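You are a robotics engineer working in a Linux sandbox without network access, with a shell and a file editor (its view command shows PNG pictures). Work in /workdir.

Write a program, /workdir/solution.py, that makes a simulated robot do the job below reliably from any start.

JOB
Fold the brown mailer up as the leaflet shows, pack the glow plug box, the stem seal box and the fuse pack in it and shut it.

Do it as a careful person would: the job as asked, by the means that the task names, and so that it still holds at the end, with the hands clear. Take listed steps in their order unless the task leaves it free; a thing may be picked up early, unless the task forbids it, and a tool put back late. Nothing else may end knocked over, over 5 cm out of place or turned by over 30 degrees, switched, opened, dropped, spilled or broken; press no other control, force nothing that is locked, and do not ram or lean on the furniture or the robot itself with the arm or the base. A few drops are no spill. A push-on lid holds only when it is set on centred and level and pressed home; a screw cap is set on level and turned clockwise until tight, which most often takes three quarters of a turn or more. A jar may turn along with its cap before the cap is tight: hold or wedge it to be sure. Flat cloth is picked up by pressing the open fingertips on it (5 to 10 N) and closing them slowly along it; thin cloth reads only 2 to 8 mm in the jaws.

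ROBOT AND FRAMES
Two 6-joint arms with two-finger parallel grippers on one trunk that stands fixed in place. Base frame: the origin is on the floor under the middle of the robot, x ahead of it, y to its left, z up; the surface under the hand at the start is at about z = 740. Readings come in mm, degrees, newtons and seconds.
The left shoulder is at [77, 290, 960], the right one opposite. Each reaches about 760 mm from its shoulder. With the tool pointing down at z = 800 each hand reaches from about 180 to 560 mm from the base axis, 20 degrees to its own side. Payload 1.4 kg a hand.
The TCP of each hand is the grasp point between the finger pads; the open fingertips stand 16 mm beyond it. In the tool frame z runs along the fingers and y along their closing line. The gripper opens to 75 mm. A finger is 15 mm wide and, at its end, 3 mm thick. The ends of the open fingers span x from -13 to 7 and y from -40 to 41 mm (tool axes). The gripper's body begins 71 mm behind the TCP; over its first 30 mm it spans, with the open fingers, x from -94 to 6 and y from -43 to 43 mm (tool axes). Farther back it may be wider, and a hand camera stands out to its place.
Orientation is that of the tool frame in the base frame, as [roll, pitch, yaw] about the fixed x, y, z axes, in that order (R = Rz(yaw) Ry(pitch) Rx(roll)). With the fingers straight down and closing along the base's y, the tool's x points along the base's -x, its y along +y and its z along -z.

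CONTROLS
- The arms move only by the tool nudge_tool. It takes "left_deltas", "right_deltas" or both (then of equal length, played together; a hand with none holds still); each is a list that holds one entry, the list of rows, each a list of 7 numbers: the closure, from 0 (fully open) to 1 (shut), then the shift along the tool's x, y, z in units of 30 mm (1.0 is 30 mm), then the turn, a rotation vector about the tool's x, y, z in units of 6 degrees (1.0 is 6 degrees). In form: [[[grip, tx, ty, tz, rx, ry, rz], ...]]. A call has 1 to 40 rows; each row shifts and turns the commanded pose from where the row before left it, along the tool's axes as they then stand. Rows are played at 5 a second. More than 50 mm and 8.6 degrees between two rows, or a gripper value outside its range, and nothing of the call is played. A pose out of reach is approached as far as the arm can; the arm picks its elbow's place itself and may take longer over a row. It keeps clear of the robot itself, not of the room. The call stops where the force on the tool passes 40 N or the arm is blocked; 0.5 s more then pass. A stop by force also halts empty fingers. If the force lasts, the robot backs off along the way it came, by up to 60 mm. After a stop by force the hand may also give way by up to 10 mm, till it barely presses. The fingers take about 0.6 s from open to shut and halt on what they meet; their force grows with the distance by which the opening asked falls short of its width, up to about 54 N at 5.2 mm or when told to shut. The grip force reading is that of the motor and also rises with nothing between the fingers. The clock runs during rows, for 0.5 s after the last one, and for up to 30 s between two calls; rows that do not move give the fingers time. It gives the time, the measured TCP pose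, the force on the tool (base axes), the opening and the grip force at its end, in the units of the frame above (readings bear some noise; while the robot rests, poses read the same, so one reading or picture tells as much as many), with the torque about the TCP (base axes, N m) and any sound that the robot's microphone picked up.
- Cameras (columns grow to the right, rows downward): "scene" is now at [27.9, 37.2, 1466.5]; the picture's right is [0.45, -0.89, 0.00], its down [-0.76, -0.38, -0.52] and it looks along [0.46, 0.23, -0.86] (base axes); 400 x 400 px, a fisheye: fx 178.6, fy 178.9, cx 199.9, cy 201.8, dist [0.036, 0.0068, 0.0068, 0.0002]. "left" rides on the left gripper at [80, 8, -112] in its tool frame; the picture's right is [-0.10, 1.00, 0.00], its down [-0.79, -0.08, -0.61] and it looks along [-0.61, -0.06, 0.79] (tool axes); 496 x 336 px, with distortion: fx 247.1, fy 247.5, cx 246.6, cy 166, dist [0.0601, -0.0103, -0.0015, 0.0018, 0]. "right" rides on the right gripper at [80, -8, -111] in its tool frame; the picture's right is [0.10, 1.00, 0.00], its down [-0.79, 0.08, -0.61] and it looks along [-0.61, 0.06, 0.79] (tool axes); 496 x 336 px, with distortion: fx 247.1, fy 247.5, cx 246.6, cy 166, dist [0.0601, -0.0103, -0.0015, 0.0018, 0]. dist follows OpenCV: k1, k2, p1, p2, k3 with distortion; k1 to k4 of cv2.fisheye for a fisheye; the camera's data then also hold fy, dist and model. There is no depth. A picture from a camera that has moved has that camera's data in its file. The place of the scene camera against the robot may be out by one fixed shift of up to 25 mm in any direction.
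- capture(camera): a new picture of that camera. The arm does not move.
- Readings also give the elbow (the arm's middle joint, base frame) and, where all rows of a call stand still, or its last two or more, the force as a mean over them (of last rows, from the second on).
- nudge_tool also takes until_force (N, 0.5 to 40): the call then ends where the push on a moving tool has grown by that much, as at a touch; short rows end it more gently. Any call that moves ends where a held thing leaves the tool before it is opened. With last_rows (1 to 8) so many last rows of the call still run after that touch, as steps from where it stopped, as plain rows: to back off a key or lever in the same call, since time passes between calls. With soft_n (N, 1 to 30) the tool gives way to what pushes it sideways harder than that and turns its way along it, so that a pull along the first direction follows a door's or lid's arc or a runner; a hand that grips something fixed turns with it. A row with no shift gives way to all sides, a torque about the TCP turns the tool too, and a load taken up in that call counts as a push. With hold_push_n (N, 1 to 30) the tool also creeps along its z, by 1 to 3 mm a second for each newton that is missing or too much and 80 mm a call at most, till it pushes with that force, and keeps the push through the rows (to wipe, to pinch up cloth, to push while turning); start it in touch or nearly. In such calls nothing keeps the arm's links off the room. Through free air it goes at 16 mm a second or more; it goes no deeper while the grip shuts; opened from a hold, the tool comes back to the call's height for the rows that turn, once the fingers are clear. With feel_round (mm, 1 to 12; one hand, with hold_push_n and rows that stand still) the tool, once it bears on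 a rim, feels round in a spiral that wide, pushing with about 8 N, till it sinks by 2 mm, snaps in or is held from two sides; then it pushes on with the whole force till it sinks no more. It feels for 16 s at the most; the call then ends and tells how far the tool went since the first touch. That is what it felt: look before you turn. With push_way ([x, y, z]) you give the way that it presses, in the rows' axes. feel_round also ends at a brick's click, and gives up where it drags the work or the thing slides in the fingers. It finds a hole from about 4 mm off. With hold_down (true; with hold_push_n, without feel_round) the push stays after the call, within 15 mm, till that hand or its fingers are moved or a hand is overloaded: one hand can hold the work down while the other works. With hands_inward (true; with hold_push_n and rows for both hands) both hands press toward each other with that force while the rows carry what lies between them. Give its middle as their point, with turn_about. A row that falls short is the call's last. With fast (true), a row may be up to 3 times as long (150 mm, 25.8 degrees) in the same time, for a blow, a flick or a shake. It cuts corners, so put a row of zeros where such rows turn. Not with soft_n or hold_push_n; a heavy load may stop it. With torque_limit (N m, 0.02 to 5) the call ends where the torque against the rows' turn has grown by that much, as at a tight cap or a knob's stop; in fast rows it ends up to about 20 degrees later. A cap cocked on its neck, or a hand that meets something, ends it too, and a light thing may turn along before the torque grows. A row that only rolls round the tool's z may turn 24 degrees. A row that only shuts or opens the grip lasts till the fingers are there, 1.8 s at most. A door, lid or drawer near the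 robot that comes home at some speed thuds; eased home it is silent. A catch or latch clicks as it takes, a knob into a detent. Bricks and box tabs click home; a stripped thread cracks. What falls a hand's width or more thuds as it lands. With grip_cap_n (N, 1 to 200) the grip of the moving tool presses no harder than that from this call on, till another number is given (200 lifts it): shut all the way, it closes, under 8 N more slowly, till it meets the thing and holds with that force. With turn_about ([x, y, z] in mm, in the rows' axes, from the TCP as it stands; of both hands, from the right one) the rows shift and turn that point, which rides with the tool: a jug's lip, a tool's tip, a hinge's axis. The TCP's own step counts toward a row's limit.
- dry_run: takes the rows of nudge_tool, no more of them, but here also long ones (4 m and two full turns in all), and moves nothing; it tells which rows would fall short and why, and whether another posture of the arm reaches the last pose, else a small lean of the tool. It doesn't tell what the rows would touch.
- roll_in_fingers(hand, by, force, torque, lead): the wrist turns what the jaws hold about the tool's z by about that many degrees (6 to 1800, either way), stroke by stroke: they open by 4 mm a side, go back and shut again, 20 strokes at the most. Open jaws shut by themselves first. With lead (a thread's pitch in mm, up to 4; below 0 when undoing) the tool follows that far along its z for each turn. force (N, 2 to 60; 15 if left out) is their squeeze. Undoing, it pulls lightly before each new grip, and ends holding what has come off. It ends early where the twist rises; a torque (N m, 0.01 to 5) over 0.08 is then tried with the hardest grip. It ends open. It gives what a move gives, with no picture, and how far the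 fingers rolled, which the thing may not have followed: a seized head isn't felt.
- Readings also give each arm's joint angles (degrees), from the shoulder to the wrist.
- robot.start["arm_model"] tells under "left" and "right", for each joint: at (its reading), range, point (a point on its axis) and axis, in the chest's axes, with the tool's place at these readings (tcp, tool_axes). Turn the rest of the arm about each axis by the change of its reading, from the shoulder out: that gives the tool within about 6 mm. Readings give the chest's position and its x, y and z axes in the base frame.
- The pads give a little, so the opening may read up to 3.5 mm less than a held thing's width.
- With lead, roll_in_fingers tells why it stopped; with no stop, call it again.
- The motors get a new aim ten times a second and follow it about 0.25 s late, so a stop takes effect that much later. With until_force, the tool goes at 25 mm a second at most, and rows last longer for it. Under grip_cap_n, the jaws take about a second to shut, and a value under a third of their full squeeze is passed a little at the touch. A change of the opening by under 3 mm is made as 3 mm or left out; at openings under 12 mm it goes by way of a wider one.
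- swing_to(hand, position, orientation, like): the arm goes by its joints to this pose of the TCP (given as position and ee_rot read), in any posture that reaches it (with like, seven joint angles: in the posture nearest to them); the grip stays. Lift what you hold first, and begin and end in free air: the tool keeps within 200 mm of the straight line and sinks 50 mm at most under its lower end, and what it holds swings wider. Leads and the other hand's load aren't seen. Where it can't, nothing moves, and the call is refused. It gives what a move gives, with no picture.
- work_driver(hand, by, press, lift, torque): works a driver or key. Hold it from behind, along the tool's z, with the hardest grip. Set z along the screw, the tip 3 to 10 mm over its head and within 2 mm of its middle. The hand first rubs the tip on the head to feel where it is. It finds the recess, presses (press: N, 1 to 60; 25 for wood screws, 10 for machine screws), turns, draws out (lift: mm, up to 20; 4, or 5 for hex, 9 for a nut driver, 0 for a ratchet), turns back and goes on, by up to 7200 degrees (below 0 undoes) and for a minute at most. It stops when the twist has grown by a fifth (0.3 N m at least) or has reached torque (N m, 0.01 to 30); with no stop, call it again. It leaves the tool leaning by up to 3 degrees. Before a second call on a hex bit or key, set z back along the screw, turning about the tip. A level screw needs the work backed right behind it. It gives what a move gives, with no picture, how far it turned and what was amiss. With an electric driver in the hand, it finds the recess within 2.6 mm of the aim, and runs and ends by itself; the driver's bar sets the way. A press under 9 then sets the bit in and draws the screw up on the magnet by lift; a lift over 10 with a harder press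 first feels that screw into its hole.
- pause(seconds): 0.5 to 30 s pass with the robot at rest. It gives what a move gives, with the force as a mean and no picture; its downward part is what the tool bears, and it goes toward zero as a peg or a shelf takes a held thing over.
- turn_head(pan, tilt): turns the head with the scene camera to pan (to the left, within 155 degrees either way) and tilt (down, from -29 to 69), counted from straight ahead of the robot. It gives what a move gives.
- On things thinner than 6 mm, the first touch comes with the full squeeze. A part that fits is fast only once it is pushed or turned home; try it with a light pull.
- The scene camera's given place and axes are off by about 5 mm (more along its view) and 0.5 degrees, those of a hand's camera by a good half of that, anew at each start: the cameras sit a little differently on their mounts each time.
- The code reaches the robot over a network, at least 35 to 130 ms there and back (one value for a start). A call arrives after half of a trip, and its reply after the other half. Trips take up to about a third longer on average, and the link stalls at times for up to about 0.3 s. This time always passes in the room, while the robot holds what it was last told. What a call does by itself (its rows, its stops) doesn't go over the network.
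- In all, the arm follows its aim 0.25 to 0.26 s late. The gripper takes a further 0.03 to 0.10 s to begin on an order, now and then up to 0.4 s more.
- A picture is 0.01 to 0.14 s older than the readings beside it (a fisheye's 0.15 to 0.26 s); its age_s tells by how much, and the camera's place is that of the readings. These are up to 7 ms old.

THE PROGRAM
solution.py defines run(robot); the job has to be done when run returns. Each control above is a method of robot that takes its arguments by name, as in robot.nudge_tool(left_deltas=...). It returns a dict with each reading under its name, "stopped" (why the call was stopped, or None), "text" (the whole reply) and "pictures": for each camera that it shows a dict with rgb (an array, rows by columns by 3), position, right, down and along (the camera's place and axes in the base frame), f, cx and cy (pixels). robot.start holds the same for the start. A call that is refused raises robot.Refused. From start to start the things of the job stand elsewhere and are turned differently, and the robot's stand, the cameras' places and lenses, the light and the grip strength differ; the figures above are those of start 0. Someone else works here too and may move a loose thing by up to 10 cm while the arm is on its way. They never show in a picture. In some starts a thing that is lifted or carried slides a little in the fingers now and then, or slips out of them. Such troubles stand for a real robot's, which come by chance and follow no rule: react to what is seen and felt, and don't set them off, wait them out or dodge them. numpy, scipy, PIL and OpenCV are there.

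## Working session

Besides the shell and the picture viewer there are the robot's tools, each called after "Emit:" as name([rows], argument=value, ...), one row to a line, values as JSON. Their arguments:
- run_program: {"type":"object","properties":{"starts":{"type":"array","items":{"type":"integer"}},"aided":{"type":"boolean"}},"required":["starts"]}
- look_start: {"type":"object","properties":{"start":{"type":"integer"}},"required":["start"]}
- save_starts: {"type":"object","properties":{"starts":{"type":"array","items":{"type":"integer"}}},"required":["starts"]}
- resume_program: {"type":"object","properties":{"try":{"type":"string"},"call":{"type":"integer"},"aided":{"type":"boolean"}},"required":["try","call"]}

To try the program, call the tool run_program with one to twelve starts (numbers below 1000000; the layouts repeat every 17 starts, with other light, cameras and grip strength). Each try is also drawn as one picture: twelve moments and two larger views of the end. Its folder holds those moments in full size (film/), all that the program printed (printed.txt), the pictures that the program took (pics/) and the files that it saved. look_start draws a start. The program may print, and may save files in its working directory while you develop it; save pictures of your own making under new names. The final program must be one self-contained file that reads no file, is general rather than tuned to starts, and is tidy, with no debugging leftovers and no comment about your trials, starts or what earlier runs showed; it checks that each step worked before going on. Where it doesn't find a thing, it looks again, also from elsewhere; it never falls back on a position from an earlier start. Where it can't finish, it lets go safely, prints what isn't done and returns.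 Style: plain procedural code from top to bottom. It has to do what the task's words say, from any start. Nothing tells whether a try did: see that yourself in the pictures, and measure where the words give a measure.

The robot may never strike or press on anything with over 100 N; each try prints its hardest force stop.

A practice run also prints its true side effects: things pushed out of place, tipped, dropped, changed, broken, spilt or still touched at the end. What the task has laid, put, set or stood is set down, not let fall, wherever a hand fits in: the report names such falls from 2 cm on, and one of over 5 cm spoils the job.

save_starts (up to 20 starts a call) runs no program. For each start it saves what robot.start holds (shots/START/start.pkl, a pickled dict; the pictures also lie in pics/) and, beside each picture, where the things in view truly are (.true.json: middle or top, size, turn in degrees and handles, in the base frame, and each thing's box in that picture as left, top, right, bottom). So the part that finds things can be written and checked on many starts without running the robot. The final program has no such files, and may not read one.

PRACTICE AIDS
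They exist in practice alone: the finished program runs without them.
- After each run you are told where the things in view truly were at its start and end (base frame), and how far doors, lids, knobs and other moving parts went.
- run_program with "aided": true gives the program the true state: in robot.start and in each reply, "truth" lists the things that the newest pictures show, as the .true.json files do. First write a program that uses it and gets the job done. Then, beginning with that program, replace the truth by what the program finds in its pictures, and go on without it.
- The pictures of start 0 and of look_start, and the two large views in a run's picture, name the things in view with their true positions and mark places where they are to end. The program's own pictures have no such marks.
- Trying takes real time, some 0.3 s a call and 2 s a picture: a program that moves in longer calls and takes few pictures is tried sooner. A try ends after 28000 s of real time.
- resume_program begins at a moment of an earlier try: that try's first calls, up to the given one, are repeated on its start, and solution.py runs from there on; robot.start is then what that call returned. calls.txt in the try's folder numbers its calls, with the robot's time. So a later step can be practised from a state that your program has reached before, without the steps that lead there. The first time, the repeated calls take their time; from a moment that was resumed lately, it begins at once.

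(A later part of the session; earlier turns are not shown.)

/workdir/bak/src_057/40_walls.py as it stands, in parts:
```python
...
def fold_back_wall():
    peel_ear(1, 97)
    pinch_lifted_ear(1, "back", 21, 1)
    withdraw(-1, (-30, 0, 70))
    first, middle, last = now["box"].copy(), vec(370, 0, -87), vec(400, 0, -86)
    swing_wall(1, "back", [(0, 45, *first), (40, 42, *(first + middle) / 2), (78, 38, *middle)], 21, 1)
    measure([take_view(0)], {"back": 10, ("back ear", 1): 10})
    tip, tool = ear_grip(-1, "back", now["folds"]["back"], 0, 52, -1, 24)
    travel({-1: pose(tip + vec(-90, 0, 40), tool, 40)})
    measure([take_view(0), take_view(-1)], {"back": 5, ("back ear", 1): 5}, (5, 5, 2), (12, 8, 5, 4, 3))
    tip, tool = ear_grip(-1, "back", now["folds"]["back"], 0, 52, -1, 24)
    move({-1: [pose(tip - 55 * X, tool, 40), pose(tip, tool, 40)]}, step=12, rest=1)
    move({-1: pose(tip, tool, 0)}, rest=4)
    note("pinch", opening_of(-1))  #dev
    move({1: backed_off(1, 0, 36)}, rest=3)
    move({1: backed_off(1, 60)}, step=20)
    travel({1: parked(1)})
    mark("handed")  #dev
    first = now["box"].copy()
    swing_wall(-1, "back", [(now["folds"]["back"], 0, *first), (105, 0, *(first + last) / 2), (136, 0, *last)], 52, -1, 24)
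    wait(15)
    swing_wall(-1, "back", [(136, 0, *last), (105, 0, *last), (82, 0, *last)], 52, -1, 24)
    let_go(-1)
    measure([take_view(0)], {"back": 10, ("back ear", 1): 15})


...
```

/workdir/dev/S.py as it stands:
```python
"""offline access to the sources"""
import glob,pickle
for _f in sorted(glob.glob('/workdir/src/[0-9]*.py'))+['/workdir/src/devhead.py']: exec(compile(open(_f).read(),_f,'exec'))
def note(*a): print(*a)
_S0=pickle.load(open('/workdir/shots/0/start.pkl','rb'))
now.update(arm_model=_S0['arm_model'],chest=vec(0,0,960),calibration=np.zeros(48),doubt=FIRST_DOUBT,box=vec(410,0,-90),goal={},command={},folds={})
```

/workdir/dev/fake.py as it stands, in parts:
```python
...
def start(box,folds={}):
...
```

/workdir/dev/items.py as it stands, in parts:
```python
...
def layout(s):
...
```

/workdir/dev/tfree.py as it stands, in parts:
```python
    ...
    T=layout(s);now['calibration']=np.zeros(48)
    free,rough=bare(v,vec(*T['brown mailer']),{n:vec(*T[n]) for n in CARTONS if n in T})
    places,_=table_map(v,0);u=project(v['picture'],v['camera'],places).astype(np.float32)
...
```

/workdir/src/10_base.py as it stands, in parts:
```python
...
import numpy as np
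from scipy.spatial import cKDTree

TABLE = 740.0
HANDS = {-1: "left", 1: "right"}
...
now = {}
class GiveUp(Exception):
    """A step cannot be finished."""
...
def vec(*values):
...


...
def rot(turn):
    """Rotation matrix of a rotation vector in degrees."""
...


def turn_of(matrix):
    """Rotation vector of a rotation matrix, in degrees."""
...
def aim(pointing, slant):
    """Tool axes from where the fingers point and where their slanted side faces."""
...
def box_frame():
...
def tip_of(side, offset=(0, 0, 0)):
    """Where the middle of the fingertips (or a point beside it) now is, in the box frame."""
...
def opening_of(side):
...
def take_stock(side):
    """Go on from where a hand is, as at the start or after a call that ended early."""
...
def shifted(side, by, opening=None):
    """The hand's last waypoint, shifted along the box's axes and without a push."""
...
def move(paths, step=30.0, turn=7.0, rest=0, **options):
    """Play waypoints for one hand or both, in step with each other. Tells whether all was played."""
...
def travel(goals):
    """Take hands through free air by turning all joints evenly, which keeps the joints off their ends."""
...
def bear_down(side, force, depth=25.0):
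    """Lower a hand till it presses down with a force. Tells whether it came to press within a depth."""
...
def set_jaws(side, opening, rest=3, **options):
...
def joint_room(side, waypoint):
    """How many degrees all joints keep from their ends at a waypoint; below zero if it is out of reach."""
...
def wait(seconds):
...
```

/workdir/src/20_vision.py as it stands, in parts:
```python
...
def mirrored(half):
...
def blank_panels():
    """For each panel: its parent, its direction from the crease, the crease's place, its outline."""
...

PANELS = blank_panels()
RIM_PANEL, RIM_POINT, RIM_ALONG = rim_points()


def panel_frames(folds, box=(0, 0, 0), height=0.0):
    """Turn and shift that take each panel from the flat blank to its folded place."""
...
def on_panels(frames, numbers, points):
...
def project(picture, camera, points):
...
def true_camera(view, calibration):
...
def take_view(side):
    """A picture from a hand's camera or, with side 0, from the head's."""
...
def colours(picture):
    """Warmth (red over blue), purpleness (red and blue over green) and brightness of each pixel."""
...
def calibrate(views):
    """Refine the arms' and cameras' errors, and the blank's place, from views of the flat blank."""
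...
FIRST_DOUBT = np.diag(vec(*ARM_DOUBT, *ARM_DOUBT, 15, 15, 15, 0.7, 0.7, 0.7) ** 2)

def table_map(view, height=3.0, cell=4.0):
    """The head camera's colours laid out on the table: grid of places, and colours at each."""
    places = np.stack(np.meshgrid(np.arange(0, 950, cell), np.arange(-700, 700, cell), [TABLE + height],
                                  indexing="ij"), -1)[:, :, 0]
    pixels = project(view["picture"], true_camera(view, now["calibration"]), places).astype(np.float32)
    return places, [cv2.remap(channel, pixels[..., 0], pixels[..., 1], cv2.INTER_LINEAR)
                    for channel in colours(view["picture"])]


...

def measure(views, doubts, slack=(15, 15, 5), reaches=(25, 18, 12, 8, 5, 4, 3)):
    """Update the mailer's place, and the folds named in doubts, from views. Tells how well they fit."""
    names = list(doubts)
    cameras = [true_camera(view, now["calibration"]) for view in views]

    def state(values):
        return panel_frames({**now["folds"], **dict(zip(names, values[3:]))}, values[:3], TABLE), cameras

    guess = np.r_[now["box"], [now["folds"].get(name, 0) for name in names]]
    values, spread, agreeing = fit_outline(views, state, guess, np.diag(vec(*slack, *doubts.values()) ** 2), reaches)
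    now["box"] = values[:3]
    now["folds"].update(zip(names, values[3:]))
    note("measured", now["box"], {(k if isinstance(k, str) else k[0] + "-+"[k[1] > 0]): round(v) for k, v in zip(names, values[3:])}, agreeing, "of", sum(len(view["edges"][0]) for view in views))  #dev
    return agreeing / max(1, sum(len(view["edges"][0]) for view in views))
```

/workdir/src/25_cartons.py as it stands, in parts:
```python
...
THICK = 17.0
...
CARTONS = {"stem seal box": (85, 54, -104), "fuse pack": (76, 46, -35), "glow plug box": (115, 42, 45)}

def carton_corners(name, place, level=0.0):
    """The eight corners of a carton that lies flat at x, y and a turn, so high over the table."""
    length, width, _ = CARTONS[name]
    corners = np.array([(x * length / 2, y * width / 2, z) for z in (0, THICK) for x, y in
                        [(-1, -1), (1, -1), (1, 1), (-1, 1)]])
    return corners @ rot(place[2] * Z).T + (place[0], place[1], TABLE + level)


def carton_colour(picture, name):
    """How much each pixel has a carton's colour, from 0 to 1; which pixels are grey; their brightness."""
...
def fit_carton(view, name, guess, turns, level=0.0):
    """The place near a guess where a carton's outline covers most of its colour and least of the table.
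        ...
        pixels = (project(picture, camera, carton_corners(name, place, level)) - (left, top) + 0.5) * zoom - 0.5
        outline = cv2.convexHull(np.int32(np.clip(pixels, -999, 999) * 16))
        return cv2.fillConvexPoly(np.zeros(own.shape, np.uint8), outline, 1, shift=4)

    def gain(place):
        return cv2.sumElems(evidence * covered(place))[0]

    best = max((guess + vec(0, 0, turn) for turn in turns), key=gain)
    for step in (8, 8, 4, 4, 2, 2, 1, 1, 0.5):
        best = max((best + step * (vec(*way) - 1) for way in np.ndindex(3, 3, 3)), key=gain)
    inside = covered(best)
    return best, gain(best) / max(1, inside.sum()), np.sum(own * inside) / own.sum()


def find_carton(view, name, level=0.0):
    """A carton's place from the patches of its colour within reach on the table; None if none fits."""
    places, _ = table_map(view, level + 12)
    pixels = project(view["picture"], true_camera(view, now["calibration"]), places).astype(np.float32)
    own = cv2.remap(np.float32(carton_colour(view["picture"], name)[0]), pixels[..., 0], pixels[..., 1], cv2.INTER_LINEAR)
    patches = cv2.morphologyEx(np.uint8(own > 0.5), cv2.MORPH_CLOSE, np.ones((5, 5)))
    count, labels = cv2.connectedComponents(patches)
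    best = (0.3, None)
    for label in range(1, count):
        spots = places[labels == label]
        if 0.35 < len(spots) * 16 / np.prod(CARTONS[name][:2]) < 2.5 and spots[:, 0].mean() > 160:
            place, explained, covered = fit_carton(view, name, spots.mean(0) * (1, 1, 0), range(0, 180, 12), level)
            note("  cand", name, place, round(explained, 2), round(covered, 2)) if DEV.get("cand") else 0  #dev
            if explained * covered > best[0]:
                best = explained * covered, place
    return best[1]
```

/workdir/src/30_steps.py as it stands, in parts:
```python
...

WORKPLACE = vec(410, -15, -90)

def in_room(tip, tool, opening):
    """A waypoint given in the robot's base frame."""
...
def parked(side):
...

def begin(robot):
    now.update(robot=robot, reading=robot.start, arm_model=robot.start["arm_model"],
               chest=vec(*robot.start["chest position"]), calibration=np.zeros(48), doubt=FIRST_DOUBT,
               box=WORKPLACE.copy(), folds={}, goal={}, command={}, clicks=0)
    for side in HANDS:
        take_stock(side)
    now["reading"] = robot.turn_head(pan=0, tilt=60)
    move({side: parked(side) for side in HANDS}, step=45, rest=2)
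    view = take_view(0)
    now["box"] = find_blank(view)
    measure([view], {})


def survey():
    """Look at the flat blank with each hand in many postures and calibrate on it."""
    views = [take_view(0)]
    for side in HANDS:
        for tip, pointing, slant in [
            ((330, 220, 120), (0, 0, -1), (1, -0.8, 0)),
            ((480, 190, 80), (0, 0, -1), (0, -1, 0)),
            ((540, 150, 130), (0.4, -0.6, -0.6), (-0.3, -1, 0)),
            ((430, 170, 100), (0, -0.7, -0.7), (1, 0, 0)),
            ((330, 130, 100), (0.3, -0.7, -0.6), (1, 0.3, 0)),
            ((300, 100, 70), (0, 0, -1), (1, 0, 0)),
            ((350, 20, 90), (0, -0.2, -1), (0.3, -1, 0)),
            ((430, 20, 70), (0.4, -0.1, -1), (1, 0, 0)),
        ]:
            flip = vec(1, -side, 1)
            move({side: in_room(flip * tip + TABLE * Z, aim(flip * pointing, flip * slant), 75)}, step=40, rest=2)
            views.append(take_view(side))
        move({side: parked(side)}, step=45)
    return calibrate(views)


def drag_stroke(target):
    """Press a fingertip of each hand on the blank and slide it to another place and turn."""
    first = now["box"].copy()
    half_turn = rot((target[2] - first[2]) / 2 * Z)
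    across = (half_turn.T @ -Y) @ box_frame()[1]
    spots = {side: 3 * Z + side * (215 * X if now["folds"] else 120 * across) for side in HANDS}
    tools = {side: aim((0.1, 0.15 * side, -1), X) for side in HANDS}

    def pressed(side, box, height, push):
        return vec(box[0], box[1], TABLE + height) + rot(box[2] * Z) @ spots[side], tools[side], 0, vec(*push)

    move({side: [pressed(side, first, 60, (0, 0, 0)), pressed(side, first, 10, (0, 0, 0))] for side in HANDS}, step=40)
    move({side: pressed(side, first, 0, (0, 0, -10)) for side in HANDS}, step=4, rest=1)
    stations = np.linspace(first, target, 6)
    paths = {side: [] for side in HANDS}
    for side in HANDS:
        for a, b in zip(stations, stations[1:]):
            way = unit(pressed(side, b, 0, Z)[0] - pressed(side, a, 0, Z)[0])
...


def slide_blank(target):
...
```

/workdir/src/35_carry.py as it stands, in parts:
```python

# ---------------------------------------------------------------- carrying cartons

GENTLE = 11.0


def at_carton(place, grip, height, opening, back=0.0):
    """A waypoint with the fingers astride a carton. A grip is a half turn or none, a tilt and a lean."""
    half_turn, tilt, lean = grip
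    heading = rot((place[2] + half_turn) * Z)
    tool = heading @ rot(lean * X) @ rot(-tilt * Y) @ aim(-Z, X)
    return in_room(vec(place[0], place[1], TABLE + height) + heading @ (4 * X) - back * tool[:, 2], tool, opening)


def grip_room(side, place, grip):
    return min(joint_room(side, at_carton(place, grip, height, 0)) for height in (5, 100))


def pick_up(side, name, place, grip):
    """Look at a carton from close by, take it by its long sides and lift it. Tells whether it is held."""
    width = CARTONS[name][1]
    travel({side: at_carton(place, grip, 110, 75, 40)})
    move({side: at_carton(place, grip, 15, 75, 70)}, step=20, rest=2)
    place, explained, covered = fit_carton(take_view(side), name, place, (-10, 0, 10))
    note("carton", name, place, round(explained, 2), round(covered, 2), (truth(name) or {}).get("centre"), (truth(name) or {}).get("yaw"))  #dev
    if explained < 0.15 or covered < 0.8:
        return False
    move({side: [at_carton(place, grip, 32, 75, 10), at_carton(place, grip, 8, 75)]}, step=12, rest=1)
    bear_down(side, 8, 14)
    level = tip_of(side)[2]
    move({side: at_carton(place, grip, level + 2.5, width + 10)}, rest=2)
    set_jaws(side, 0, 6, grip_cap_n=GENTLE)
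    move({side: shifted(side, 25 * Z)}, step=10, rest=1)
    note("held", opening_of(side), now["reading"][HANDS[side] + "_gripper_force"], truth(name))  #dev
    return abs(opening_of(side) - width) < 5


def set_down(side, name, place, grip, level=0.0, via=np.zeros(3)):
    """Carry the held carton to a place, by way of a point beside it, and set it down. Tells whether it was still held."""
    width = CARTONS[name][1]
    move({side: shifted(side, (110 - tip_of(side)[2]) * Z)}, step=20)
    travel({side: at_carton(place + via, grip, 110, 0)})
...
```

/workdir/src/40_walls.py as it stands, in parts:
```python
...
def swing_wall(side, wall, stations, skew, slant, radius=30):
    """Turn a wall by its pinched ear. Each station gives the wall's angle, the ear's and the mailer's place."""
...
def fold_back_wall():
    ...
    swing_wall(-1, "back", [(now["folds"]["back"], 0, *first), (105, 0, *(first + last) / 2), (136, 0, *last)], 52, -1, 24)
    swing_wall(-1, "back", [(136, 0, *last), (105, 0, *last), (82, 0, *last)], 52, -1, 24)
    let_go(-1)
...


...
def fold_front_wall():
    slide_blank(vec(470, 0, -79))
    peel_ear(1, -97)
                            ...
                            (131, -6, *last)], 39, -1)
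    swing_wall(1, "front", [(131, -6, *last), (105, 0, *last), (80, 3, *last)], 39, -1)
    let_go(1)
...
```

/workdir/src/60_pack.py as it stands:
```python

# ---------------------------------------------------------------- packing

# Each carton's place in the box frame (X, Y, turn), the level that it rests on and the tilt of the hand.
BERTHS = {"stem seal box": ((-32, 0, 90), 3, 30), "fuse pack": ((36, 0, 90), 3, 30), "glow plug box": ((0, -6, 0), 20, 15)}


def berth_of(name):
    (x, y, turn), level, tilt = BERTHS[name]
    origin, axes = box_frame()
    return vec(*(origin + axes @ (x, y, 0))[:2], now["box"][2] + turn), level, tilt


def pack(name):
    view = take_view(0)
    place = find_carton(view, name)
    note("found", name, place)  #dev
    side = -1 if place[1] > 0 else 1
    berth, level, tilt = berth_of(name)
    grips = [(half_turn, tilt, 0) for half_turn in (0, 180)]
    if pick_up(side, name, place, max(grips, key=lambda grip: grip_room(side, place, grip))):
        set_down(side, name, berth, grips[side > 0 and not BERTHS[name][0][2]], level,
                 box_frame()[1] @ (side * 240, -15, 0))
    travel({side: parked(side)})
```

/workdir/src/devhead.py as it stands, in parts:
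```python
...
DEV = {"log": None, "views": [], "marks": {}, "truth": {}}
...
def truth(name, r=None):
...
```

View /workdir/tmp/m.png

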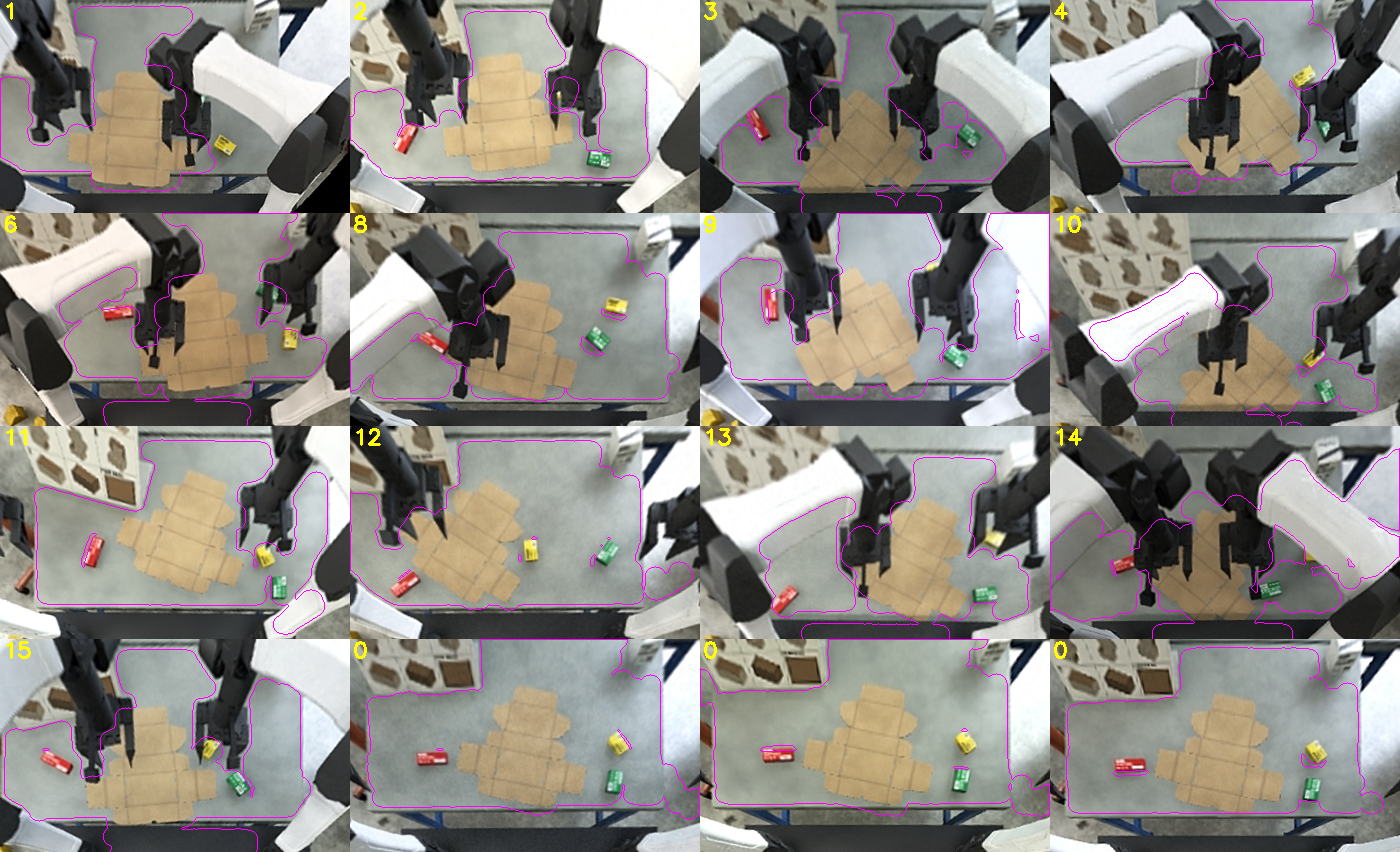

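```bash
cd /workdir && python3 - <<'E'
s=open('src/20_vision.py').read()
a=s.index('def table_map(');b=s.index('def measure(')
s=s[:a]+'''CELL = 4.0
GROUND = np.stack(np.meshgrid(np.arange(0, 950, CELL), np.arange(-700, 700, CELL), [TABLE], indexing="ij"), -1)[:, :, 0]


def on_table(view, image, height=0.0):
    """An image from the head camera, laid out on the cells of the table."""
    pixels = np.float32(project(view["picture"], true_camera(view, now["calibration"]), GROUND + height * Z))
    return cv2.remap(np.float32(image), pixels[..., 0], pixels[..., 1], cv2.INTER_LINEAR)


def grown(cells, by):
    """A map of the table's cells, grown by so many mm; below zero it shrinks."""
    if by < 0:
        return ~grown(~cells, -by)
    return cv2.distanceTransform(np.uint8(~cells), cv2.DIST_L2, 5) * CELL <= by


def footprint(outlines, place):
    """The table's cells under outlines that lie at x, y and a turn."""
    cells = np.zeros(GROUND.shape[:2], np.uint8)
    for outline in outlines:
        corners = np.array(outline) @ rot(place[2] * Z)[:2, :2].T + place[:2] - GROUND[0, 0, :2]
        cv2.fillPoly(cells, [np.int32(np.round(corners / CELL))[:, ::-1]], 1)
    return cells > 0


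def share_under(cells, outlines, turn, margin=0.0):
    """For outlines laid on each cell of the table at a turn: the share of them that lies on marked cells."""
    shape = np.float32(grown(footprint(outlines, vec(*GROUND[100, 100, :2], turn)), margin)[:201, :201])
    return cv2.filter2D(np.float32(cells), -1, shape / shape.sum(), borderType=cv2.BORDER_REPLICATE)


def card_pixels(picture):
    warm, purple, light = colours(picture)
    return (warm > 0.085) & (warm < 0.32) & (np.abs(purple + 0.02) < 0.06) & (light > 60)


def find_blank(view):
    """The flat blank's place and turn, from the brown cells of the table; None if it isn't seen."""
    brown = grown(grown(on_table(view, card_pixels(view["picture"]), 3) > 0.5, -12), 12)
    best = (0.75, None)
    for yaw in range(-180, 180, 3):
        shares = share_under(brown, BLANK, yaw)
        if shares.max() > best[0]:
            best = shares.max(), vec(*GROUND.reshape(-1, 3)[shares.argmax(), :2], yaw)
    return best[1]


def mailer_pixels(view, folds, box):
    """The pixels that the mailer covers in a view if it lies and is folded so."""
    camera, covered = true_camera(view, now["calibration"]), np.zeros(view["picture"]["rgb"].shape[:2], np.uint8)
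    pixels = project(view["picture"], camera, on_panels(panel_frames(folds, box, TABLE), RIM_PANEL, RIM_POINT))
    for number in range(len(PANELS)):
        cv2.fillPoly(covered, [np.int32(pixels[RIM_PANEL == number] * 16)], 1, shift=4)
    return covered > 0


def climb(gain, place, steps):
    """The best place and turn that is found by trying ever shorter steps in all directions."""
    for step in steps:
        place = max((place + step * (vec(*way) - 1) * (1, 1, 0.5) for way in np.ndindex(3, 3, 3)), key=gain)
    return place


'''+s[b:]+'''

def locate(doubts):
    """Find the mailer anew with the head camera, even if it was moved far, and measure the folds in doubts."""
    view = take_view(0)
    card = card_pixels(view["picture"])

    def gain(box):
        return np.sum(2 * card[mailer_pixels(view, now["folds"], box)] - 1)

    found = climb(gain, now["box"], (32, 32, 16, 16, 16, 8, 8, 4))
    if gain(found) > 1.15 * gain(now["box"]):
        note("moved", now["box"], found)  #dev
        now["box"] = found
    measure([view], doubts)
    return view
'''
s=s.replace("PANELS = blank_panels()\n","PANELS = blank_panels()\nBLANK = [outline for _, _, _, outline in PANELS.values()]\n")
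open('src/20_vision.py','w').write(s)

s=open('src/25_cartons.py').read()
s=s.replace('''    for step in (8, 8, 4, 4, 2, 2, 1, 1, 0.5):
        best = max((best + step * (vec(*way) - 1) for way in np.ndindex(3, 3, 3)), key=gain)
''','''    best = climb(gain, best, (12, 8, 8, 4, 4, 2, 2, 1, 1, 0.5))
''')
s=s.replace('''    places, _ = table_map(view, level + 12)
    pixels = project(view["picture"], true_camera(view, now["calibration"]), places).astype(np.float32)
    own = cv2.remap(np.float32(carton_colour(view["picture"], name)[0]), pixels[..., 0], pixels[..., 1], cv2.INTER_LINEAR)
''','''    own = on_table(view, carton_colour(view["picture"], name)[0], level + 12)
''').replace("places[labels == label]","GROUND[labels == label]").replace("len(spots) * 16","len(spots) * CELL ** 2")
s=s.replace('''def carton_corners(name, place, level=0.0):
    """The eight corners of a carton that lies flat at x, y and a turn, so high over the table."""
    length, width, _ = CARTONS[name]
    corners = np.array([(x * length / 2, y * width / 2, z) for z in (0, THICK) for x, y in
                        [(-1, -1), (1, -1), (1, 1), (-1, 1)]])
''','''def oblong(length, width):
    return mirrored([(length / 2, -width / 2), (length / 2, width / 2)])


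def carton_cells(name, place):
    return footprint([oblong(*CARTONS[name][:2])], place)


def carton_corners(name, place, level=0.0):
    """The eight corners of a carton that lies flat at x, y and a turn, so high over the table."""
    corners = np.array([(x, y, z) for z in (0, THICK) for x, y in oblong(*CARTONS[name][:2])])
''')
open('src/25_cartons.py','w').write(s)
E
cat > dev/tloc.py <<'E'
from S import *
import sys,time
tiles=[]
for f in sys.argv[1:]:
    v=pickle.load(open(f'/workdir/runs/{f}.pkl','rb'));now.update(v['now'])
    im=v['picture']['rgb'][...,::-1].copy();m=mailer_pixels(v,now['folds'],now['box']);c=card_pixels(v['picture'])
    big=lambda a:cv2.resize(a[90:250,120:280],None,fx=2,fy=2,interpolation=cv2.INTER_NEAREST)
    o=np.dstack([m*160,c*160,c*160]).astype(np.uint8)
    tiles.append(np.vstack([big(im),big(o)]));print(f,round(c[m].mean(),2))
cv2.imwrite('/workdir/tmp/m.png',np.hstack(tiles))
E
ls runs/054_start0/*.pkl runs/058_start34/*.pkl | tr '\n' ' ' | sed 's/runs\///g'; cd dev; python3 tloc.py 058_start34/view024 058_start34/view030 054_start0/view000 057_start0/view003
```

```text
054_start0/marks.pkl 054_start0/view000.pkl 054_start0/view001.pkl 054_start0/view002.pkl 054_start0/view003.pkl 054_start0/view004.pkl 054_start0/view005.pkl 054_start0/view006.pkl 058_start34/marks.pkl 058_start34/view000.pkl 058_start34/view001.pkl 058_start34/view002.pkl 058_start34/view003.pkl 058_start34/view004.pkl 058_start34/view005.pkl 058_start34/view006.pkl 058_start34/view007.pkl 058_start34/view008.pkl 058_start34/view009.pkl 058_start34/view010.pkl 058_start34/view011.pkl 058_start34/view012.pkl 058_start34/view013.pkl 058_start34/view014.pkl 058_start34/view015.pkl 058_start34/view016.pkl 058_start34/view017.pkl 058_start34/view018.pkl 058_start34/view019.pkl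 058_start34/view020.pkl 058_start34/view021.pkl 058_start34/view022.pkl 058_start34/view023.pkl 058_start34/view024.pkl 058_start34/view025.pkl 058_start34/view026.pkl 058_start34/view027.pkl 058_start34/view028.pkl 058_start34/view029.pkl 058_start34/view030.pkl 058_start34/view031.pkl 058_start34/view032.pkl 058_start34/view033.pkl 058_start34/view034.pkl 058_start34/view024 0.98
058_start34/view030 0.74
054_start0/view000 0.94
057_start0/view003 0.86
```

View /workdir/tmp/m.png

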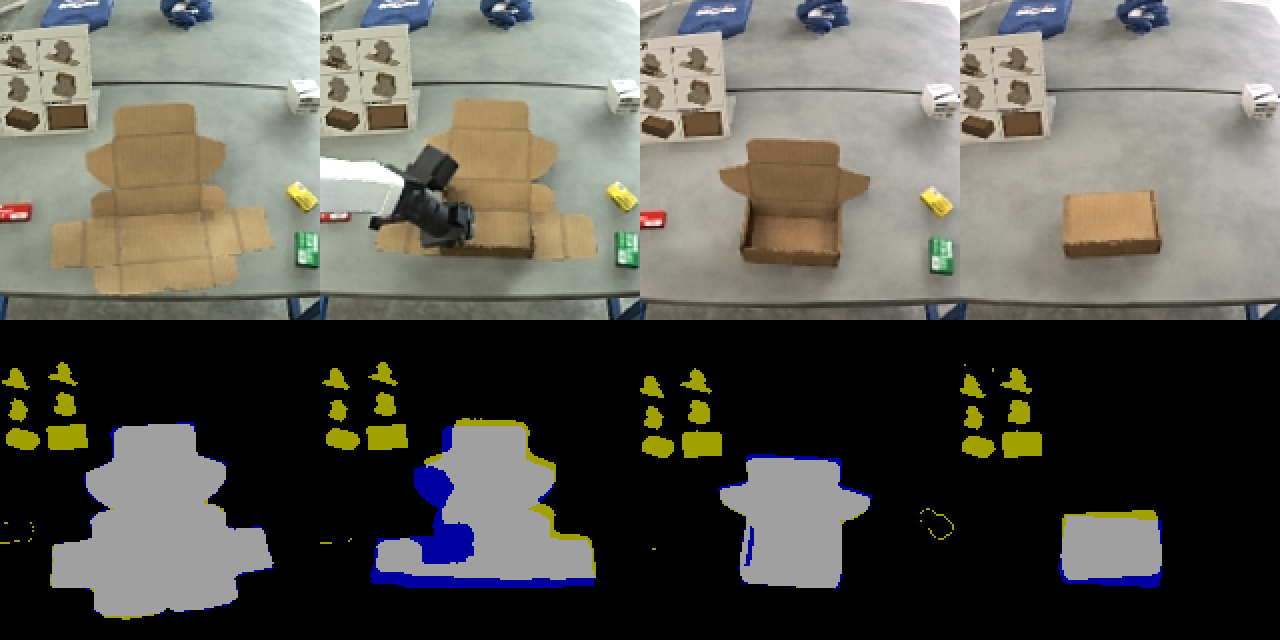

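```bash
cd /workdir && python3 - <<'E'
s=open('src/10_base.py').read()
s=s.replace("from scipy.spatial import cKDTree\n","from scipy.ndimage import minimum_filter\nfrom scipy.spatial import cKDTree\n")
open('src/10_base.py','w').write(s)
s=open('src/30_steps.py').read()
a=s.index('def begin(robot):');b=s.index('def survey():');c=s.index('def drag_stroke(')
s=s[:a].replace("WORKPLACE = vec(410, -15, -90)","WORKPLACE = vec(356, 0, -103)")+'''def search(find, what):
    """Look with the head camera, if need be from several sides, till a thing is found."""
    for pan, tilt in [(0, 60), (0, 66), (30, 56), (-30, 56)]:
        if pan or tilt != 60:
            now["reading"] = now["robot"].turn_head(pan=pan, tilt=tilt)
        found = find(take_view(0))
        if pan or tilt != 60:
            now["reading"] = now["robot"].turn_head(pan=0, tilt=60)
        if found is not None:
            return found
    raise GiveUp(f"the {what} is not to be seen")


def begin(robot):
    now.update(robot=robot, reading=robot.start, arm_model=robot.start["arm_model"],
               chest=vec(*robot.start["chest position"]), calibration=np.zeros(48), doubt=FIRST_DOUBT,
               box=WORKPLACE.copy(), folds={}, goal={}, command={}, clicks=0)
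    for side in HANDS:
        take_stock(side)
    now["reading"] = robot.turn_head(pan=0, tilt=60)
    move({side: parked(side) for side in HANDS}, step=45, rest=2)
    now["box"] = search(find_blank, "flat mailer")


def survey_views(side):
    """Pictures of the blank from one hand in many postures."""
    views, flip = [], vec(1, -side, 1)
    for tip, pointing, slant in [
        ((330, 220, 120), (0, 0, -1), (1, -0.8, 0)),
        ((480, 190, 80), (0, 0, -1), (0, -1, 0)),
        ((540, 150, 130), (0.4, -0.6, -0.6), (-0.3, -1, 0)),
        ((430, 170, 100), (0, -0.7, -0.7), (1, 0, 0)),
        ((330, 130, 100), (0.3, -0.7, -0.6), (1, 0.3, 0)),
        ((300, 100, 70), (0, 0, -1), (1, 0, 0)),
        ((350, 20, 90), (0, -0.2, -1), (0.3, -1, 0)),
        ((430, 20, 70), (0.4, -0.1, -1), (1, 0, 0)),
    ]:
        move({side: in_room(flip * tip + TABLE * Z, aim(flip * pointing, flip * slant), 75)}, step=40, rest=2)
        views.append(take_view(side))
    move({side: parked(side)}, step=45)
    return views


def survey():
    """Calibrate arms and cameras on the flat blank, which has to lie still meanwhile."""
    for _ in range(3):
        views = [locate({})]
        first = now["box"].copy()
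        for side in HANDS:
            views += survey_views(side)
        locate({})
        if np.abs(now["box"] - first).max() < 3:
            return calibrate(views)
    raise GiveUp("the flat mailer does not lie still")
'''
open('src/30_steps.py','w').write(s)

open('src/35_carry.py','w').write('''

# ---------------------------------------------------------------- carrying cartons

GENTLE = 11.0
# Each carton's place in the box frame (X, Y, turn), the level that it rests on and the tilt of the hand.
BERTHS = {"stem seal box": ((-32, 0, 90), 3, 30), "fuse pack": ((36, 0, 90), 3, 30), "glow plug box": ((0, -6, 0), 20, 15)}


def where_is(name):
    return search(lambda view: find_carton(view, name), name)


def hand_for(place):
    return -1 if place[1] > 0 else 1


def at_carton(place, grip, height, opening, back=0.0):
    """A waypoint with the fingers astride a carton. A grip is a tilt and a lean of the hand."""
    tilt, lean = grip
    heading = rot(place[2] * Z)
    tool = heading @ rot(lean * X) @ rot(-tilt * Y) @ aim(-Z, X)
    return in_room(vec(place[0], place[1], TABLE + height) + heading @ (4 * X) - back * tool[:, 2], tool, opening)


def grip_room(side, place, grip):
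    return min(joint_room(side, at_carton(place, grip, height, 0)) for height in (5, 100))


def handier_way(side, place, grip):
    """A carton's place, counted half a turn round if the hand reaches it more easily so."""
    return max((place, place + 180 * Z), key=lambda way: grip_room(side, way, grip))


def holds(side, name):
    return abs(opening_of(side) - CARTONS[name][1]) < 5


def pick_up(side, name, place, grip):
    """Look at a carton from close by, take it by its long sides and lift it. Tells whether it is held."""
    travel({side: at_carton(place, grip, 110, 75, 40)})
    move({side: at_carton(place, grip, 15, 75, 70)}, step=20, rest=2)
    place, explained, covered = fit_carton(take_view(side), name, place, (-10, 0, 10))
    note("carton", name, place, round(explained, 2), round(covered, 2), (truth(name) or {}).get("centre"), (truth(name) or {}).get("yaw"))  #dev
    if explained > 0.15 and covered > 0.8:
        move({side: [at_carton(place, grip, 36, 75, 10), at_carton(place, grip, 17, 75)]}, step=12, rest=1)
        bear_down(side, 8, 26)
        level = tip_of(side)[2]
        if level < 12:
            move({side: at_carton(place, grip, level + 2.5, CARTONS[name][1] + 10)}, rest=2)
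            set_jaws(side, 0, 6, grip_cap_n=GENTLE)
            move({side: shifted(side, 14 * Z)}, step=7, rest=1)
            note("held", opening_of(side), level)  #dev
            if holds(side, name):
                return True
            move({side: shifted(side, -14 * Z)}, step=7)
            set_jaws(side, 75, grip_cap_n=200)
    move({side: shifted(side, 70 * Z)}, step=20)
    return False


def set_down(side, name, place, grip, level, way):
    """Carry the held carton along waypoints to a place and set it down. Tells whether it was held till then."""
    for waypoint in way:
        if holds(side, name):
            move({side: waypoint}, step=20, turn=6, rest=1)
    held = holds(side, name)
    if held:
        move({side: at_carton(place, grip, level + 16, 0)}, step=12, rest=1)
        bear_down(side, 8, 24)
        note("set", tip_of(side), opening_of(side), truth(name))  #dev
    set_jaws(side, CARTONS[name][1] + 10, 4, grip_cap_n=200)
    move({side: shifted(side, (115 - tip_of(side)[2]) * Z)}, step=20)
    return held


def turning_way(side, place, grip, height):
    """Waypoints that take the held carton level to a place, turning it the way that the wrist allows."""
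    tip, tool, _, _ = now["goal"][side]
    last_tip, last_tool, _, _ = at_carton(place, grip, height, 0)
    turn = turn_of(last_tool @ tool.T)[2]
    ways = [[in_room((*(tip + share * (last_tip - tip))[:2], last_tip[2]), rot(share * whole * Z) @ tool, 0)
             for share in (0, 0.25, 0.5, 0.75, 1)] for whole in (turn, turn - np.copysign(360, turn))]
    return max(ways, key=lambda way: min(joint_room(side, waypoint) for waypoint in way))
''')

open('src/37_room.py','w').write('''

# ---------------------------------------------------------------- making room and placing the blank

# The strips of the table over which the mailer and the hands pass low: least x, greatest x, half width.
BUSY = [(230, 560, 280), (340, 430, 375), (230, 700, 185)]


def bare_table(view, cartons):
    """The cells of the table on which nothing stands but the blank and the cartons."""
    warm, purple, light = (on_table(view, channel) for channel in colours(view["picture"]))
    blank = footprint(BLANK, now["box"])
    known = grown(blank, 20) | grown(np.any([carton_cells(*carton) for carton in cartons.items()], 0), 32)
    ring = grown(known, 30) & ~known & (GROUND[..., 0] > 300)
    tint = np.hypot(warm - np.median(warm[ring]), purple - np.median(purple[ring]))
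    slope = np.hypot(*np.gradient(cv2.GaussianBlur(np.log(light + 1), (0, 0), 1)))
    smooth = grown(grown(known | (slope < 0.035) & (tint < 0.06), -40), 40)
    patches = cv2.connectedComponents(np.uint8(smooth))[1]
    return patches == np.median(patches[blank])


def plan_route(bare):
    """Places and turns that lead the blank to the workplace, clear of what stands on the table."""
    x, y = GROUND[..., 0], GROUND[..., 1]
    blocked = ~bare & ((x > 330) | (np.abs(y) > 400)) | (x < 150)
    coarse, turns = np.s_[84:140:5, 100:251:5], WORKPLACE[2] + np.arange(0, 360, 10)
    places = GROUND[coarse][..., :2]
    aside = np.linalg.norm(places - WORKPLACE[:2], axis=-1)
    tolls = np.dstack([1 + aside / 300 + 3000 * share_under(blocked, BLANK, turn, 20)[coarse] for turn in turns])
    costs = np.full(tolls.shape, np.inf)
    costs[(*np.unravel_index(aside.argmin(), aside.shape), 0)] = 0
    for _ in range(80):
        costs = np.minimum(costs, minimum_filter(costs, 3, mode=["nearest", "nearest", "wrap"]) + tolls)

    def cost(cell):
        inside = 0 <= cell[0] < costs.shape[0] and 0 <= cell[1] < costs.shape[1]
        return costs[cell[0], cell[1], cell[2] % len(turns)] if inside else np.inf

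    cell = np.int32(np.round(np.r_[np.clip((now["box"][:2] - places[0, 0]) / 20, 0, vec(*aside.shape) - 1),
                                   (now["box"][2] - turns[0]) / 10]))
    cells = [cell]
    while cost(cells[-1]) > 0:
        cells.append(min((cells[-1] + way - 1 for way in np.ndindex(3, 3, 3)), key=cost))
    route = np.array(cells) * (20, 20, 10) + (*places[0, 0], turns[0])
    whole_turns = route[-1, 2] - WORKPLACE[2]
    now["box"][2] -= whole_turns
    return route - whole_turns * Z


def free_spot(name, place, cartons, bare, busy):
    """A near place for a carton that is out of the way, with room for the fingers and within easy reach."""
    side, (length, width, _) = hand_for(place), CARTONS[name]
    others = np.any([carton_cells(*carton) for carton in cartons.items() if carton[0] != name], 0)
    spots = []
    for turn in (0, -30, 30, -60, 60, 90):
        free = share_under(busy | ~bare, [oblong(length, width)], turn, 12) < 0.002
        free &= share_under(others, [oblong(length + 50, 150)], turn) < 0.002
        free &= (-side * GROUND[..., 1] > 0) & (np.abs(GROUND[..., 1]) < 480) & (GROUND[..., 0] > 280)
        spots += [vec(x, y, turn) for x, y, _ in GROUND[::4, ::4][free[::4, ::4]]]
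    spots.sort(key=lambda spot: np.hypot(spot[0] - 470, 1.5 * (abs(spot[1]) - 380)) + abs(spot[2]))
    for spot in spots[:150]:
        if grip_room(side, spot, (BERTHS[name][2], 0)) > 10:
            return spot
    return None


def park(name, place, spot):
    """Carry a carton to a free spot."""
    side = hand_for(place)

    def room(grip):
        return min(grip_room(side, handier_way(side, end, grip), grip) for end in (place, spot)) - abs(grip[1]) / 2

    grip = max(((tilt, lean) for tilt in (30, 15, 45) for lean in (0, -15, 15)), key=room)
    spot = handier_way(side, spot, grip)
    if pick_up(side, name, handier_way(side, place, grip), grip):
        set_down(side, name, spot, grip, 0, turning_way(side, spot, grip, 45))
    travel({side: parked(side)})


def make_room():
    """Move the cartons that lie in the way or awkward to reach. Returns the blank's route to the workplace."""
    for _ in range(9):
        cartons = {name: where_is(name) for name in CARTONS}
        bare = bare_table(locate({}), cartons)
        route = plan_route(bare)
        busy = grown(np.any([footprint(BLANK, place) for place in [now["box"], *route]], 0), 12)
        for nearest, farthest, half_width in BUSY:
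            busy |= (GROUND[..., 0] > nearest) & (GROUND[..., 0] < farthest) & (np.abs(GROUND[..., 1]) < half_width)
        DEV["plan"] = cartons, bare, route, busy  #dev
        for name, place in sorted(cartons.items(), key=lambda carton: -abs(carton[1][1])):
            side, grip = hand_for(place), (BERTHS[name][2], 0)
            if (busy & carton_cells(name, place)).any() or grip_room(side, handier_way(side, place, grip), grip) < 5:
                spot = free_spot(name, place, cartons, bare, busy)
                note("park", name, place, spot)  #dev
                if spot is not None:
                    park(name, place, spot)
                    break
        else:
            return route
    raise GiveUp("the cartons could not be moved out of the way")


def drag_spots(middle):
    """For each hand a point in the box frame at which to press on the mailer."""
    if now["folds"]:
        return {side: vec(side * 215, 0, 3) for side in HANDS}
    cells, spots = GROUND[grown(footprint(BLANK, middle), -24)], {}
    for side in HANDS:
        nearest = cells[np.linalg.norm((cells[:, :2] - (375, 0.7 * middle[1] - side * 125)) * (1, 2), axis=1).argmin()]
        spots[side] = vec(*(nearest - middle)[:2], 3) @ rot(middle[2] * Z)
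    return spots


def drag_stroke(target):
    """Press a fingertip of each hand on the mailer and slide it to another place and turn."""
    first = now["box"].copy()
    spots = drag_spots((first + target) / 2)

    def pressed(side, box, height, push):
        tip = vec(box[0], box[1], TABLE + height) + rot(box[2] * Z) @ spots[side]
        pointing = (np.interp(tip[0], (400, 520), (0.1, 0.45)), np.interp(side * tip[1], (-50, 100), (0.15, 0.4)) * side, -1)
        return tip, aim(pointing, X), 0, vec(*push)

    move({side: [pressed(side, first, 60, (0, 0, 0)), pressed(side, first, 10, (0, 0, 0))] for side in HANDS}, step=40)
    move({side: pressed(side, first, 0, (0, 0, -10)) for side in HANDS}, step=4, rest=1)
    stations = np.linspace(first, target, 6)
    paths = {side: [] for side in HANDS}
    for side in HANDS:
        for a, b in zip(stations, stations[1:]):
            way = pressed(side, b, 0, Z)[0] - pressed(side, a, 0, Z)[0]
            paths[side].append(pressed(side, b, 0, 4.5 * way / (np.linalg.norm(way) + 0.1) - 10 * Z))
    move(paths, step=10, rest=1)
    move({side: [pressed(side, target, 0, (0, 0, -3)), pressed(side, target, 60, (0, 0, 0)), parked(side)]
          for side in HANDS}, step=40, rest=2)
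    now["box"] = target.copy()
    locate({})


def slide_mailer(route):
    """Drag the mailer along places and turns, stroke by stroke, till it is at the last of them."""
    def strokes_to(place):
        miss = place - now["box"]
        return max(np.hypot(*miss[:2]) / 115, abs(miss[2]) / 33, 1e-6)

    for _ in range(16):
        miss = route[-1] - now["box"]
        if np.hypot(*miss[:2]) < 12 and abs(miss[2]) < 3:
            return
        while len(route) > 1 and strokes_to(route[1]) <= max(1, strokes_to(route[0])):
            route = route[1:]
        drag_stroke(now["box"] + (route[0] - now["box"]) / max(1, strokes_to(route[0])))
    raise GiveUp("the mailer could not be slid to where the hands can fold it")
''')
s=open('src/40_walls.py').read()
s=s.replace("slide_blank(vec(470, 0, -79))","slide_mailer([vec(470, 0, -79)])")
s=s.replace('''    swing_wall(-1, "back", [(136,''','''    wait(15)
    swing_wall(-1, "back", [(136,''').replace('''    swing_wall(1, "front", [(131,''','''    wait(15)
    swing_wall(1, "front", [(131,''')
open('src/40_walls.py','w').write(s)
open('src/60_pack.py','w').write('''

# ---------------------------------------------------------------- packing

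def berth_of(name, side):
    """A carton's place in the mailer, turned so that the wrist stays on its own side."""
    x, y, turn = BERTHS[name][0]
    origin, axes = box_frame()
    return vec(*(origin + axes @ (x, y, 0))[:2], now["box"][2] + (turn or 90 + 90 * side))


def pack(name):
    _, level, tilt = BERTHS[name]
    for _ in range(5):
        place, grip = where_is(name), (tilt, 0)
        side = hand_for(place)
        berth = berth_of(name, side)
        outside = berth + box_frame()[1] @ (side * 240, -15, 0)
        done = pick_up(side, name, handier_way(side, place, grip), grip)
        if done:
            way = turning_way(side, outside, grip, 45) + [at_carton(stop, grip, 105, 0) for stop in (outside, berth)]
            done = set_down(side, name, berth, grip, level, way)
            move({side: at_carton(outside, grip, 130, 75)}, step=25)
        travel({side: parked(side)})
        if done:
            return
    raise GiveUp(f"the {name} could not be put in")
''')
E
cat > dev/troom.py <<'E'
from fake import *
import S as _S, sys
from items import layout
LEAF={10:(570,130),3:(630,140),14:(570,220),4:(750,250),9:(640,200),12:(600,280),11:(600,200)}
EDGE={1:-470,7:-470,11:-480,12:-480,4:-520,15:-510,2:-510}
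tiles=[]
for s in map(int,sys.argv[1:]):
    T=layout(s);T.setdefault('glow plug box',(420,330,0));C={n:vec(*T[n]) for n in CARTONS}
    print('## layout',s);start(T['brown mailer']);lf=LEAF.get(s,(650,280))
    x,y=GROUND[...,0],GROUND[...,1];B=(x>230)&(y>EDGE.get(s,-560))&(y<560)&~((x>lf[0])&(y>lf[1]))&~((x>750)&(y<-350))|grown(footprint(BLANK,now['box']),20)
    _S.where_is=lambda n:C[n].copy();_S.bare_table=lambda *a:B;_S.locate=lambda d:None;_S.holds=lambda *a:True;_S.fit_carton=lambda v,n,p,t:(p,1,1)
    _S.truth=lambda n:None;_S.bear_down=lambda s,f,d=0:move({s:shifted(s,(-14)*Z)})
    if not hasattr(_S,'park0'): _S.park0=_S.park
    def pk(n,p,sp): print(' park',n[:4],p,sp);_S.park0(n,p,sp);C[n]=sp
    _S.park=pk
    route=make_room();_,_,_,busy=DEV['plan'];print(' route',route[0],len(route),'max y',np.abs(route[:,1]).max())
    bad=[n for n in C if (busy&carton_cells(n,C[n])).any()]
    if bad: print(' STILL IN WAY',bad)
    slide_mailer(route)
    im=np.dstack([B*90+busy*60]*3).astype(np.uint8)
    for n,c in zip(C,[(0,255,0),(0,255,255),(0,0,255)]): im[carton_cells(n,vec(*T[n]))]=np.array(c)//2;im[carton_cells(n,C[n])]=c
    im[footprint(BLANK,vec(*T['brown mailer']))]=(60,120,180)
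    im=np.ascontiguousarray(im[::-1,::-1][25:-25]);cv2.putText(im,str(s),(3,18),0,.7,(0,255,255),2);tiles.append(im)
while len(tiles)%4: tiles.append(tiles[0]*0)
cv2.imwrite('/workdir/tmp/m.png',np.vstack([np.hstack(tiles[i:i+4]) for i in range(0,len(tiles),4)]))
E
cd dev; time python3 troom.py 1 3 4 5 6 7 9 10 12 13 14 16 2>&1 | grep -vE "^(pick_up|set_down|set_jaws|<lambda>|drag_stroke):[0-9]+ +([lr] z[0-9]+ ?)+$" | cut -c1-150 | head -120
```

```text
## layout 1
 park glow [550. 467. 105.] [512. 404.   0.]
park:78  l m13j3
 park fuse [ 372. -223. -124.] [ 496. -380.    0.]
park:78  r m13j3
 park stem [ 529. -115.  175.] [ 384. -428.    0.]
park:78  r m13j3
 route [356. 140. -93.] 8 max y 140.0
drag_stroke:134  l m13j3 r m13j3
drag_stroke:134  l m13j3 r m13j3
## layout 3
 park stem [ 400. -398. -130.] [ 496. -396.    0.]
park:78  r m13j3
 park fuse [ 609. -204. -109.] [ 384. -412.    0.]
pick_up:41  r m14j3
park:78  r m13j3
 route [396.  20.  47.] 17 max y 140.0
drag_stroke:125  l x197
drag_stroke:126  l x197
drag_stroke:133  l x204
drag_stroke:134  l m13j3 r m13j3
drag_stroke:134  l m13j3 r m13j3
drag_stroke:134  l m13j3 r m13j3
drag_stroke:133  r x206
drag_stroke:134  l m13j3 r m13j3 x206
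drag_stroke:134  l m13j3 r m13j3
## layout 4
 park fuse [ 646. -327.  -59.] [ 560. -380.    0.]
park:78  r m13j3
 route [ 516. -140.   37.] 15 max y 140.0
drag_stroke:133  r x205
drag_stroke:134  l m13j3 r m13j3 x205
drag_stroke:134  l m13j3 r m13j3
drag_stroke:133  r x195
drag_stroke:134  l m13j3 r m13j3 x195
drag_stroke:133  r x209
drag_stroke:134  l m13j3 r m13j3 x209
drag_stroke:134  l m13j3 r m13j3
## layout 5
 park stem [ 334. -398.  159.] [ 560. -428.    0.]
park:78  r m13j3
 park glow [373. 376.   1.] [464. 388. -30.]
park:78  l m13j3
 route [ 416. -180.  -33.] 10 max y 180.0
drag_stroke:134  l m13j3 r m13j3
drag_stroke:125  l x213
drag_stroke:126  l x213
drag_stroke:134  l m13j3 r m13j3
drag_stroke:134  l m13j3 r m13j3
## layout 6
 park stem [ 613. -378.   62.] [ 528. -364.    0.]
park:78  r m13j3
 park glow [528. 219.  97.] [464. 388. -30.]
park:78  l m13j3
 route [ 356. -120.  -83.] 7 max y 120.0
drag_stroke:134  l m13j3 r m13j3
drag_stroke:134  l m13j3 r m13j3
## layout 7
 park fuse [ 237. -204. -105.] [ 496. -380.    0.]
pick_up:41  r m14j3
pick_up:46  r x200
<lambda>:12  r x200
pick_up:50  r x211
park:78  r m13j3
 park stem [ 424. -156.   95.] [ 384. -428.    0.]
pick_up:41  r m14j3
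park:78  r m13j3
 route [ 356.  180. -103.] 10 max y 180.0
drag_stroke:134  l m13j3 r m13j3
drag_stroke:134  l m13j3 r m13j3
## layout 9
 park stem [ 360. -342. -126.] [ 496. -380.    0.]
park:78  r m13j3
 park fuse [ 682. -259.   10.] [ 384. -412.    0.]
park:78  r m13j3
 route [476. -20.  27.] 14 max y 80.0
drag_stroke:133  r x205
drag_stroke:134  l m13j3 r m13j3 x205
drag_stroke:134  l m13j3 r m13j3
drag_stroke:133  r x192
drag_stroke:134  l m13j3 r m13j3 x192
drag_stroke:134  l m13j3 r m13j3
drag_stroke:134  l m13j3 r m13j3
## layout 10
 park fuse [ 392. -339.  -46.] [ 432. -444.    0.]
park:78  r m13j3
 park glow [420. 330.   0.] [464. 388. -30.]
park:78  l m13j3
 route [376. -80.  47.] 19 max y 200.0
drag_stroke:125  l x177
drag_stroke:126  l x177
drag_stroke:133  l x185
drag_stroke:134  l m13j3 r m13j3
drag_stroke:125  l x208
drag_stroke:126  l x208
drag_stroke:134  l m13j3 r m13j3
drag_stroke:134  l m13j3 r m13j3
drag_stroke:134  l m13j3 r m13j3
drag_stroke:125  l x211
drag_stroke:126  l x211
drag_stroke:134  l m13j3 r m13j3
drag_stroke:134  l m13j3 r m13j3
## layout 12
 park glow [305. 460. -52.] [320. 468.   0.]
park:78  l m13j3
 park stem [ 427. -347.  145.] [ 496. -380.    0.]
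park:78  r m13j3
 park fuse [437. -41.   5.] [ 384. -412.    0.]
park:78  r m13j3
 route [ 416.  240. -123.] 13 max y 240.0
drag_stroke:134  l m13j3 r m13j3
drag_stroke:134  l m13j3 r m13j3
drag_stroke:134  l m13j3 r m13j3
## layout 13
 route [ 356. -140. -113.] 8 max y 140.0
drag_stroke:134  l m13j3 r m13j3
drag_stroke:134  l m13j3 r m13j3
## layout 14
 park fuse [ 433. -377.   91.] [ 496. -380.    0.]
park:78  r m13j3
real	1m17.923s
user	1m10.989s
sys	0m1.449s
```

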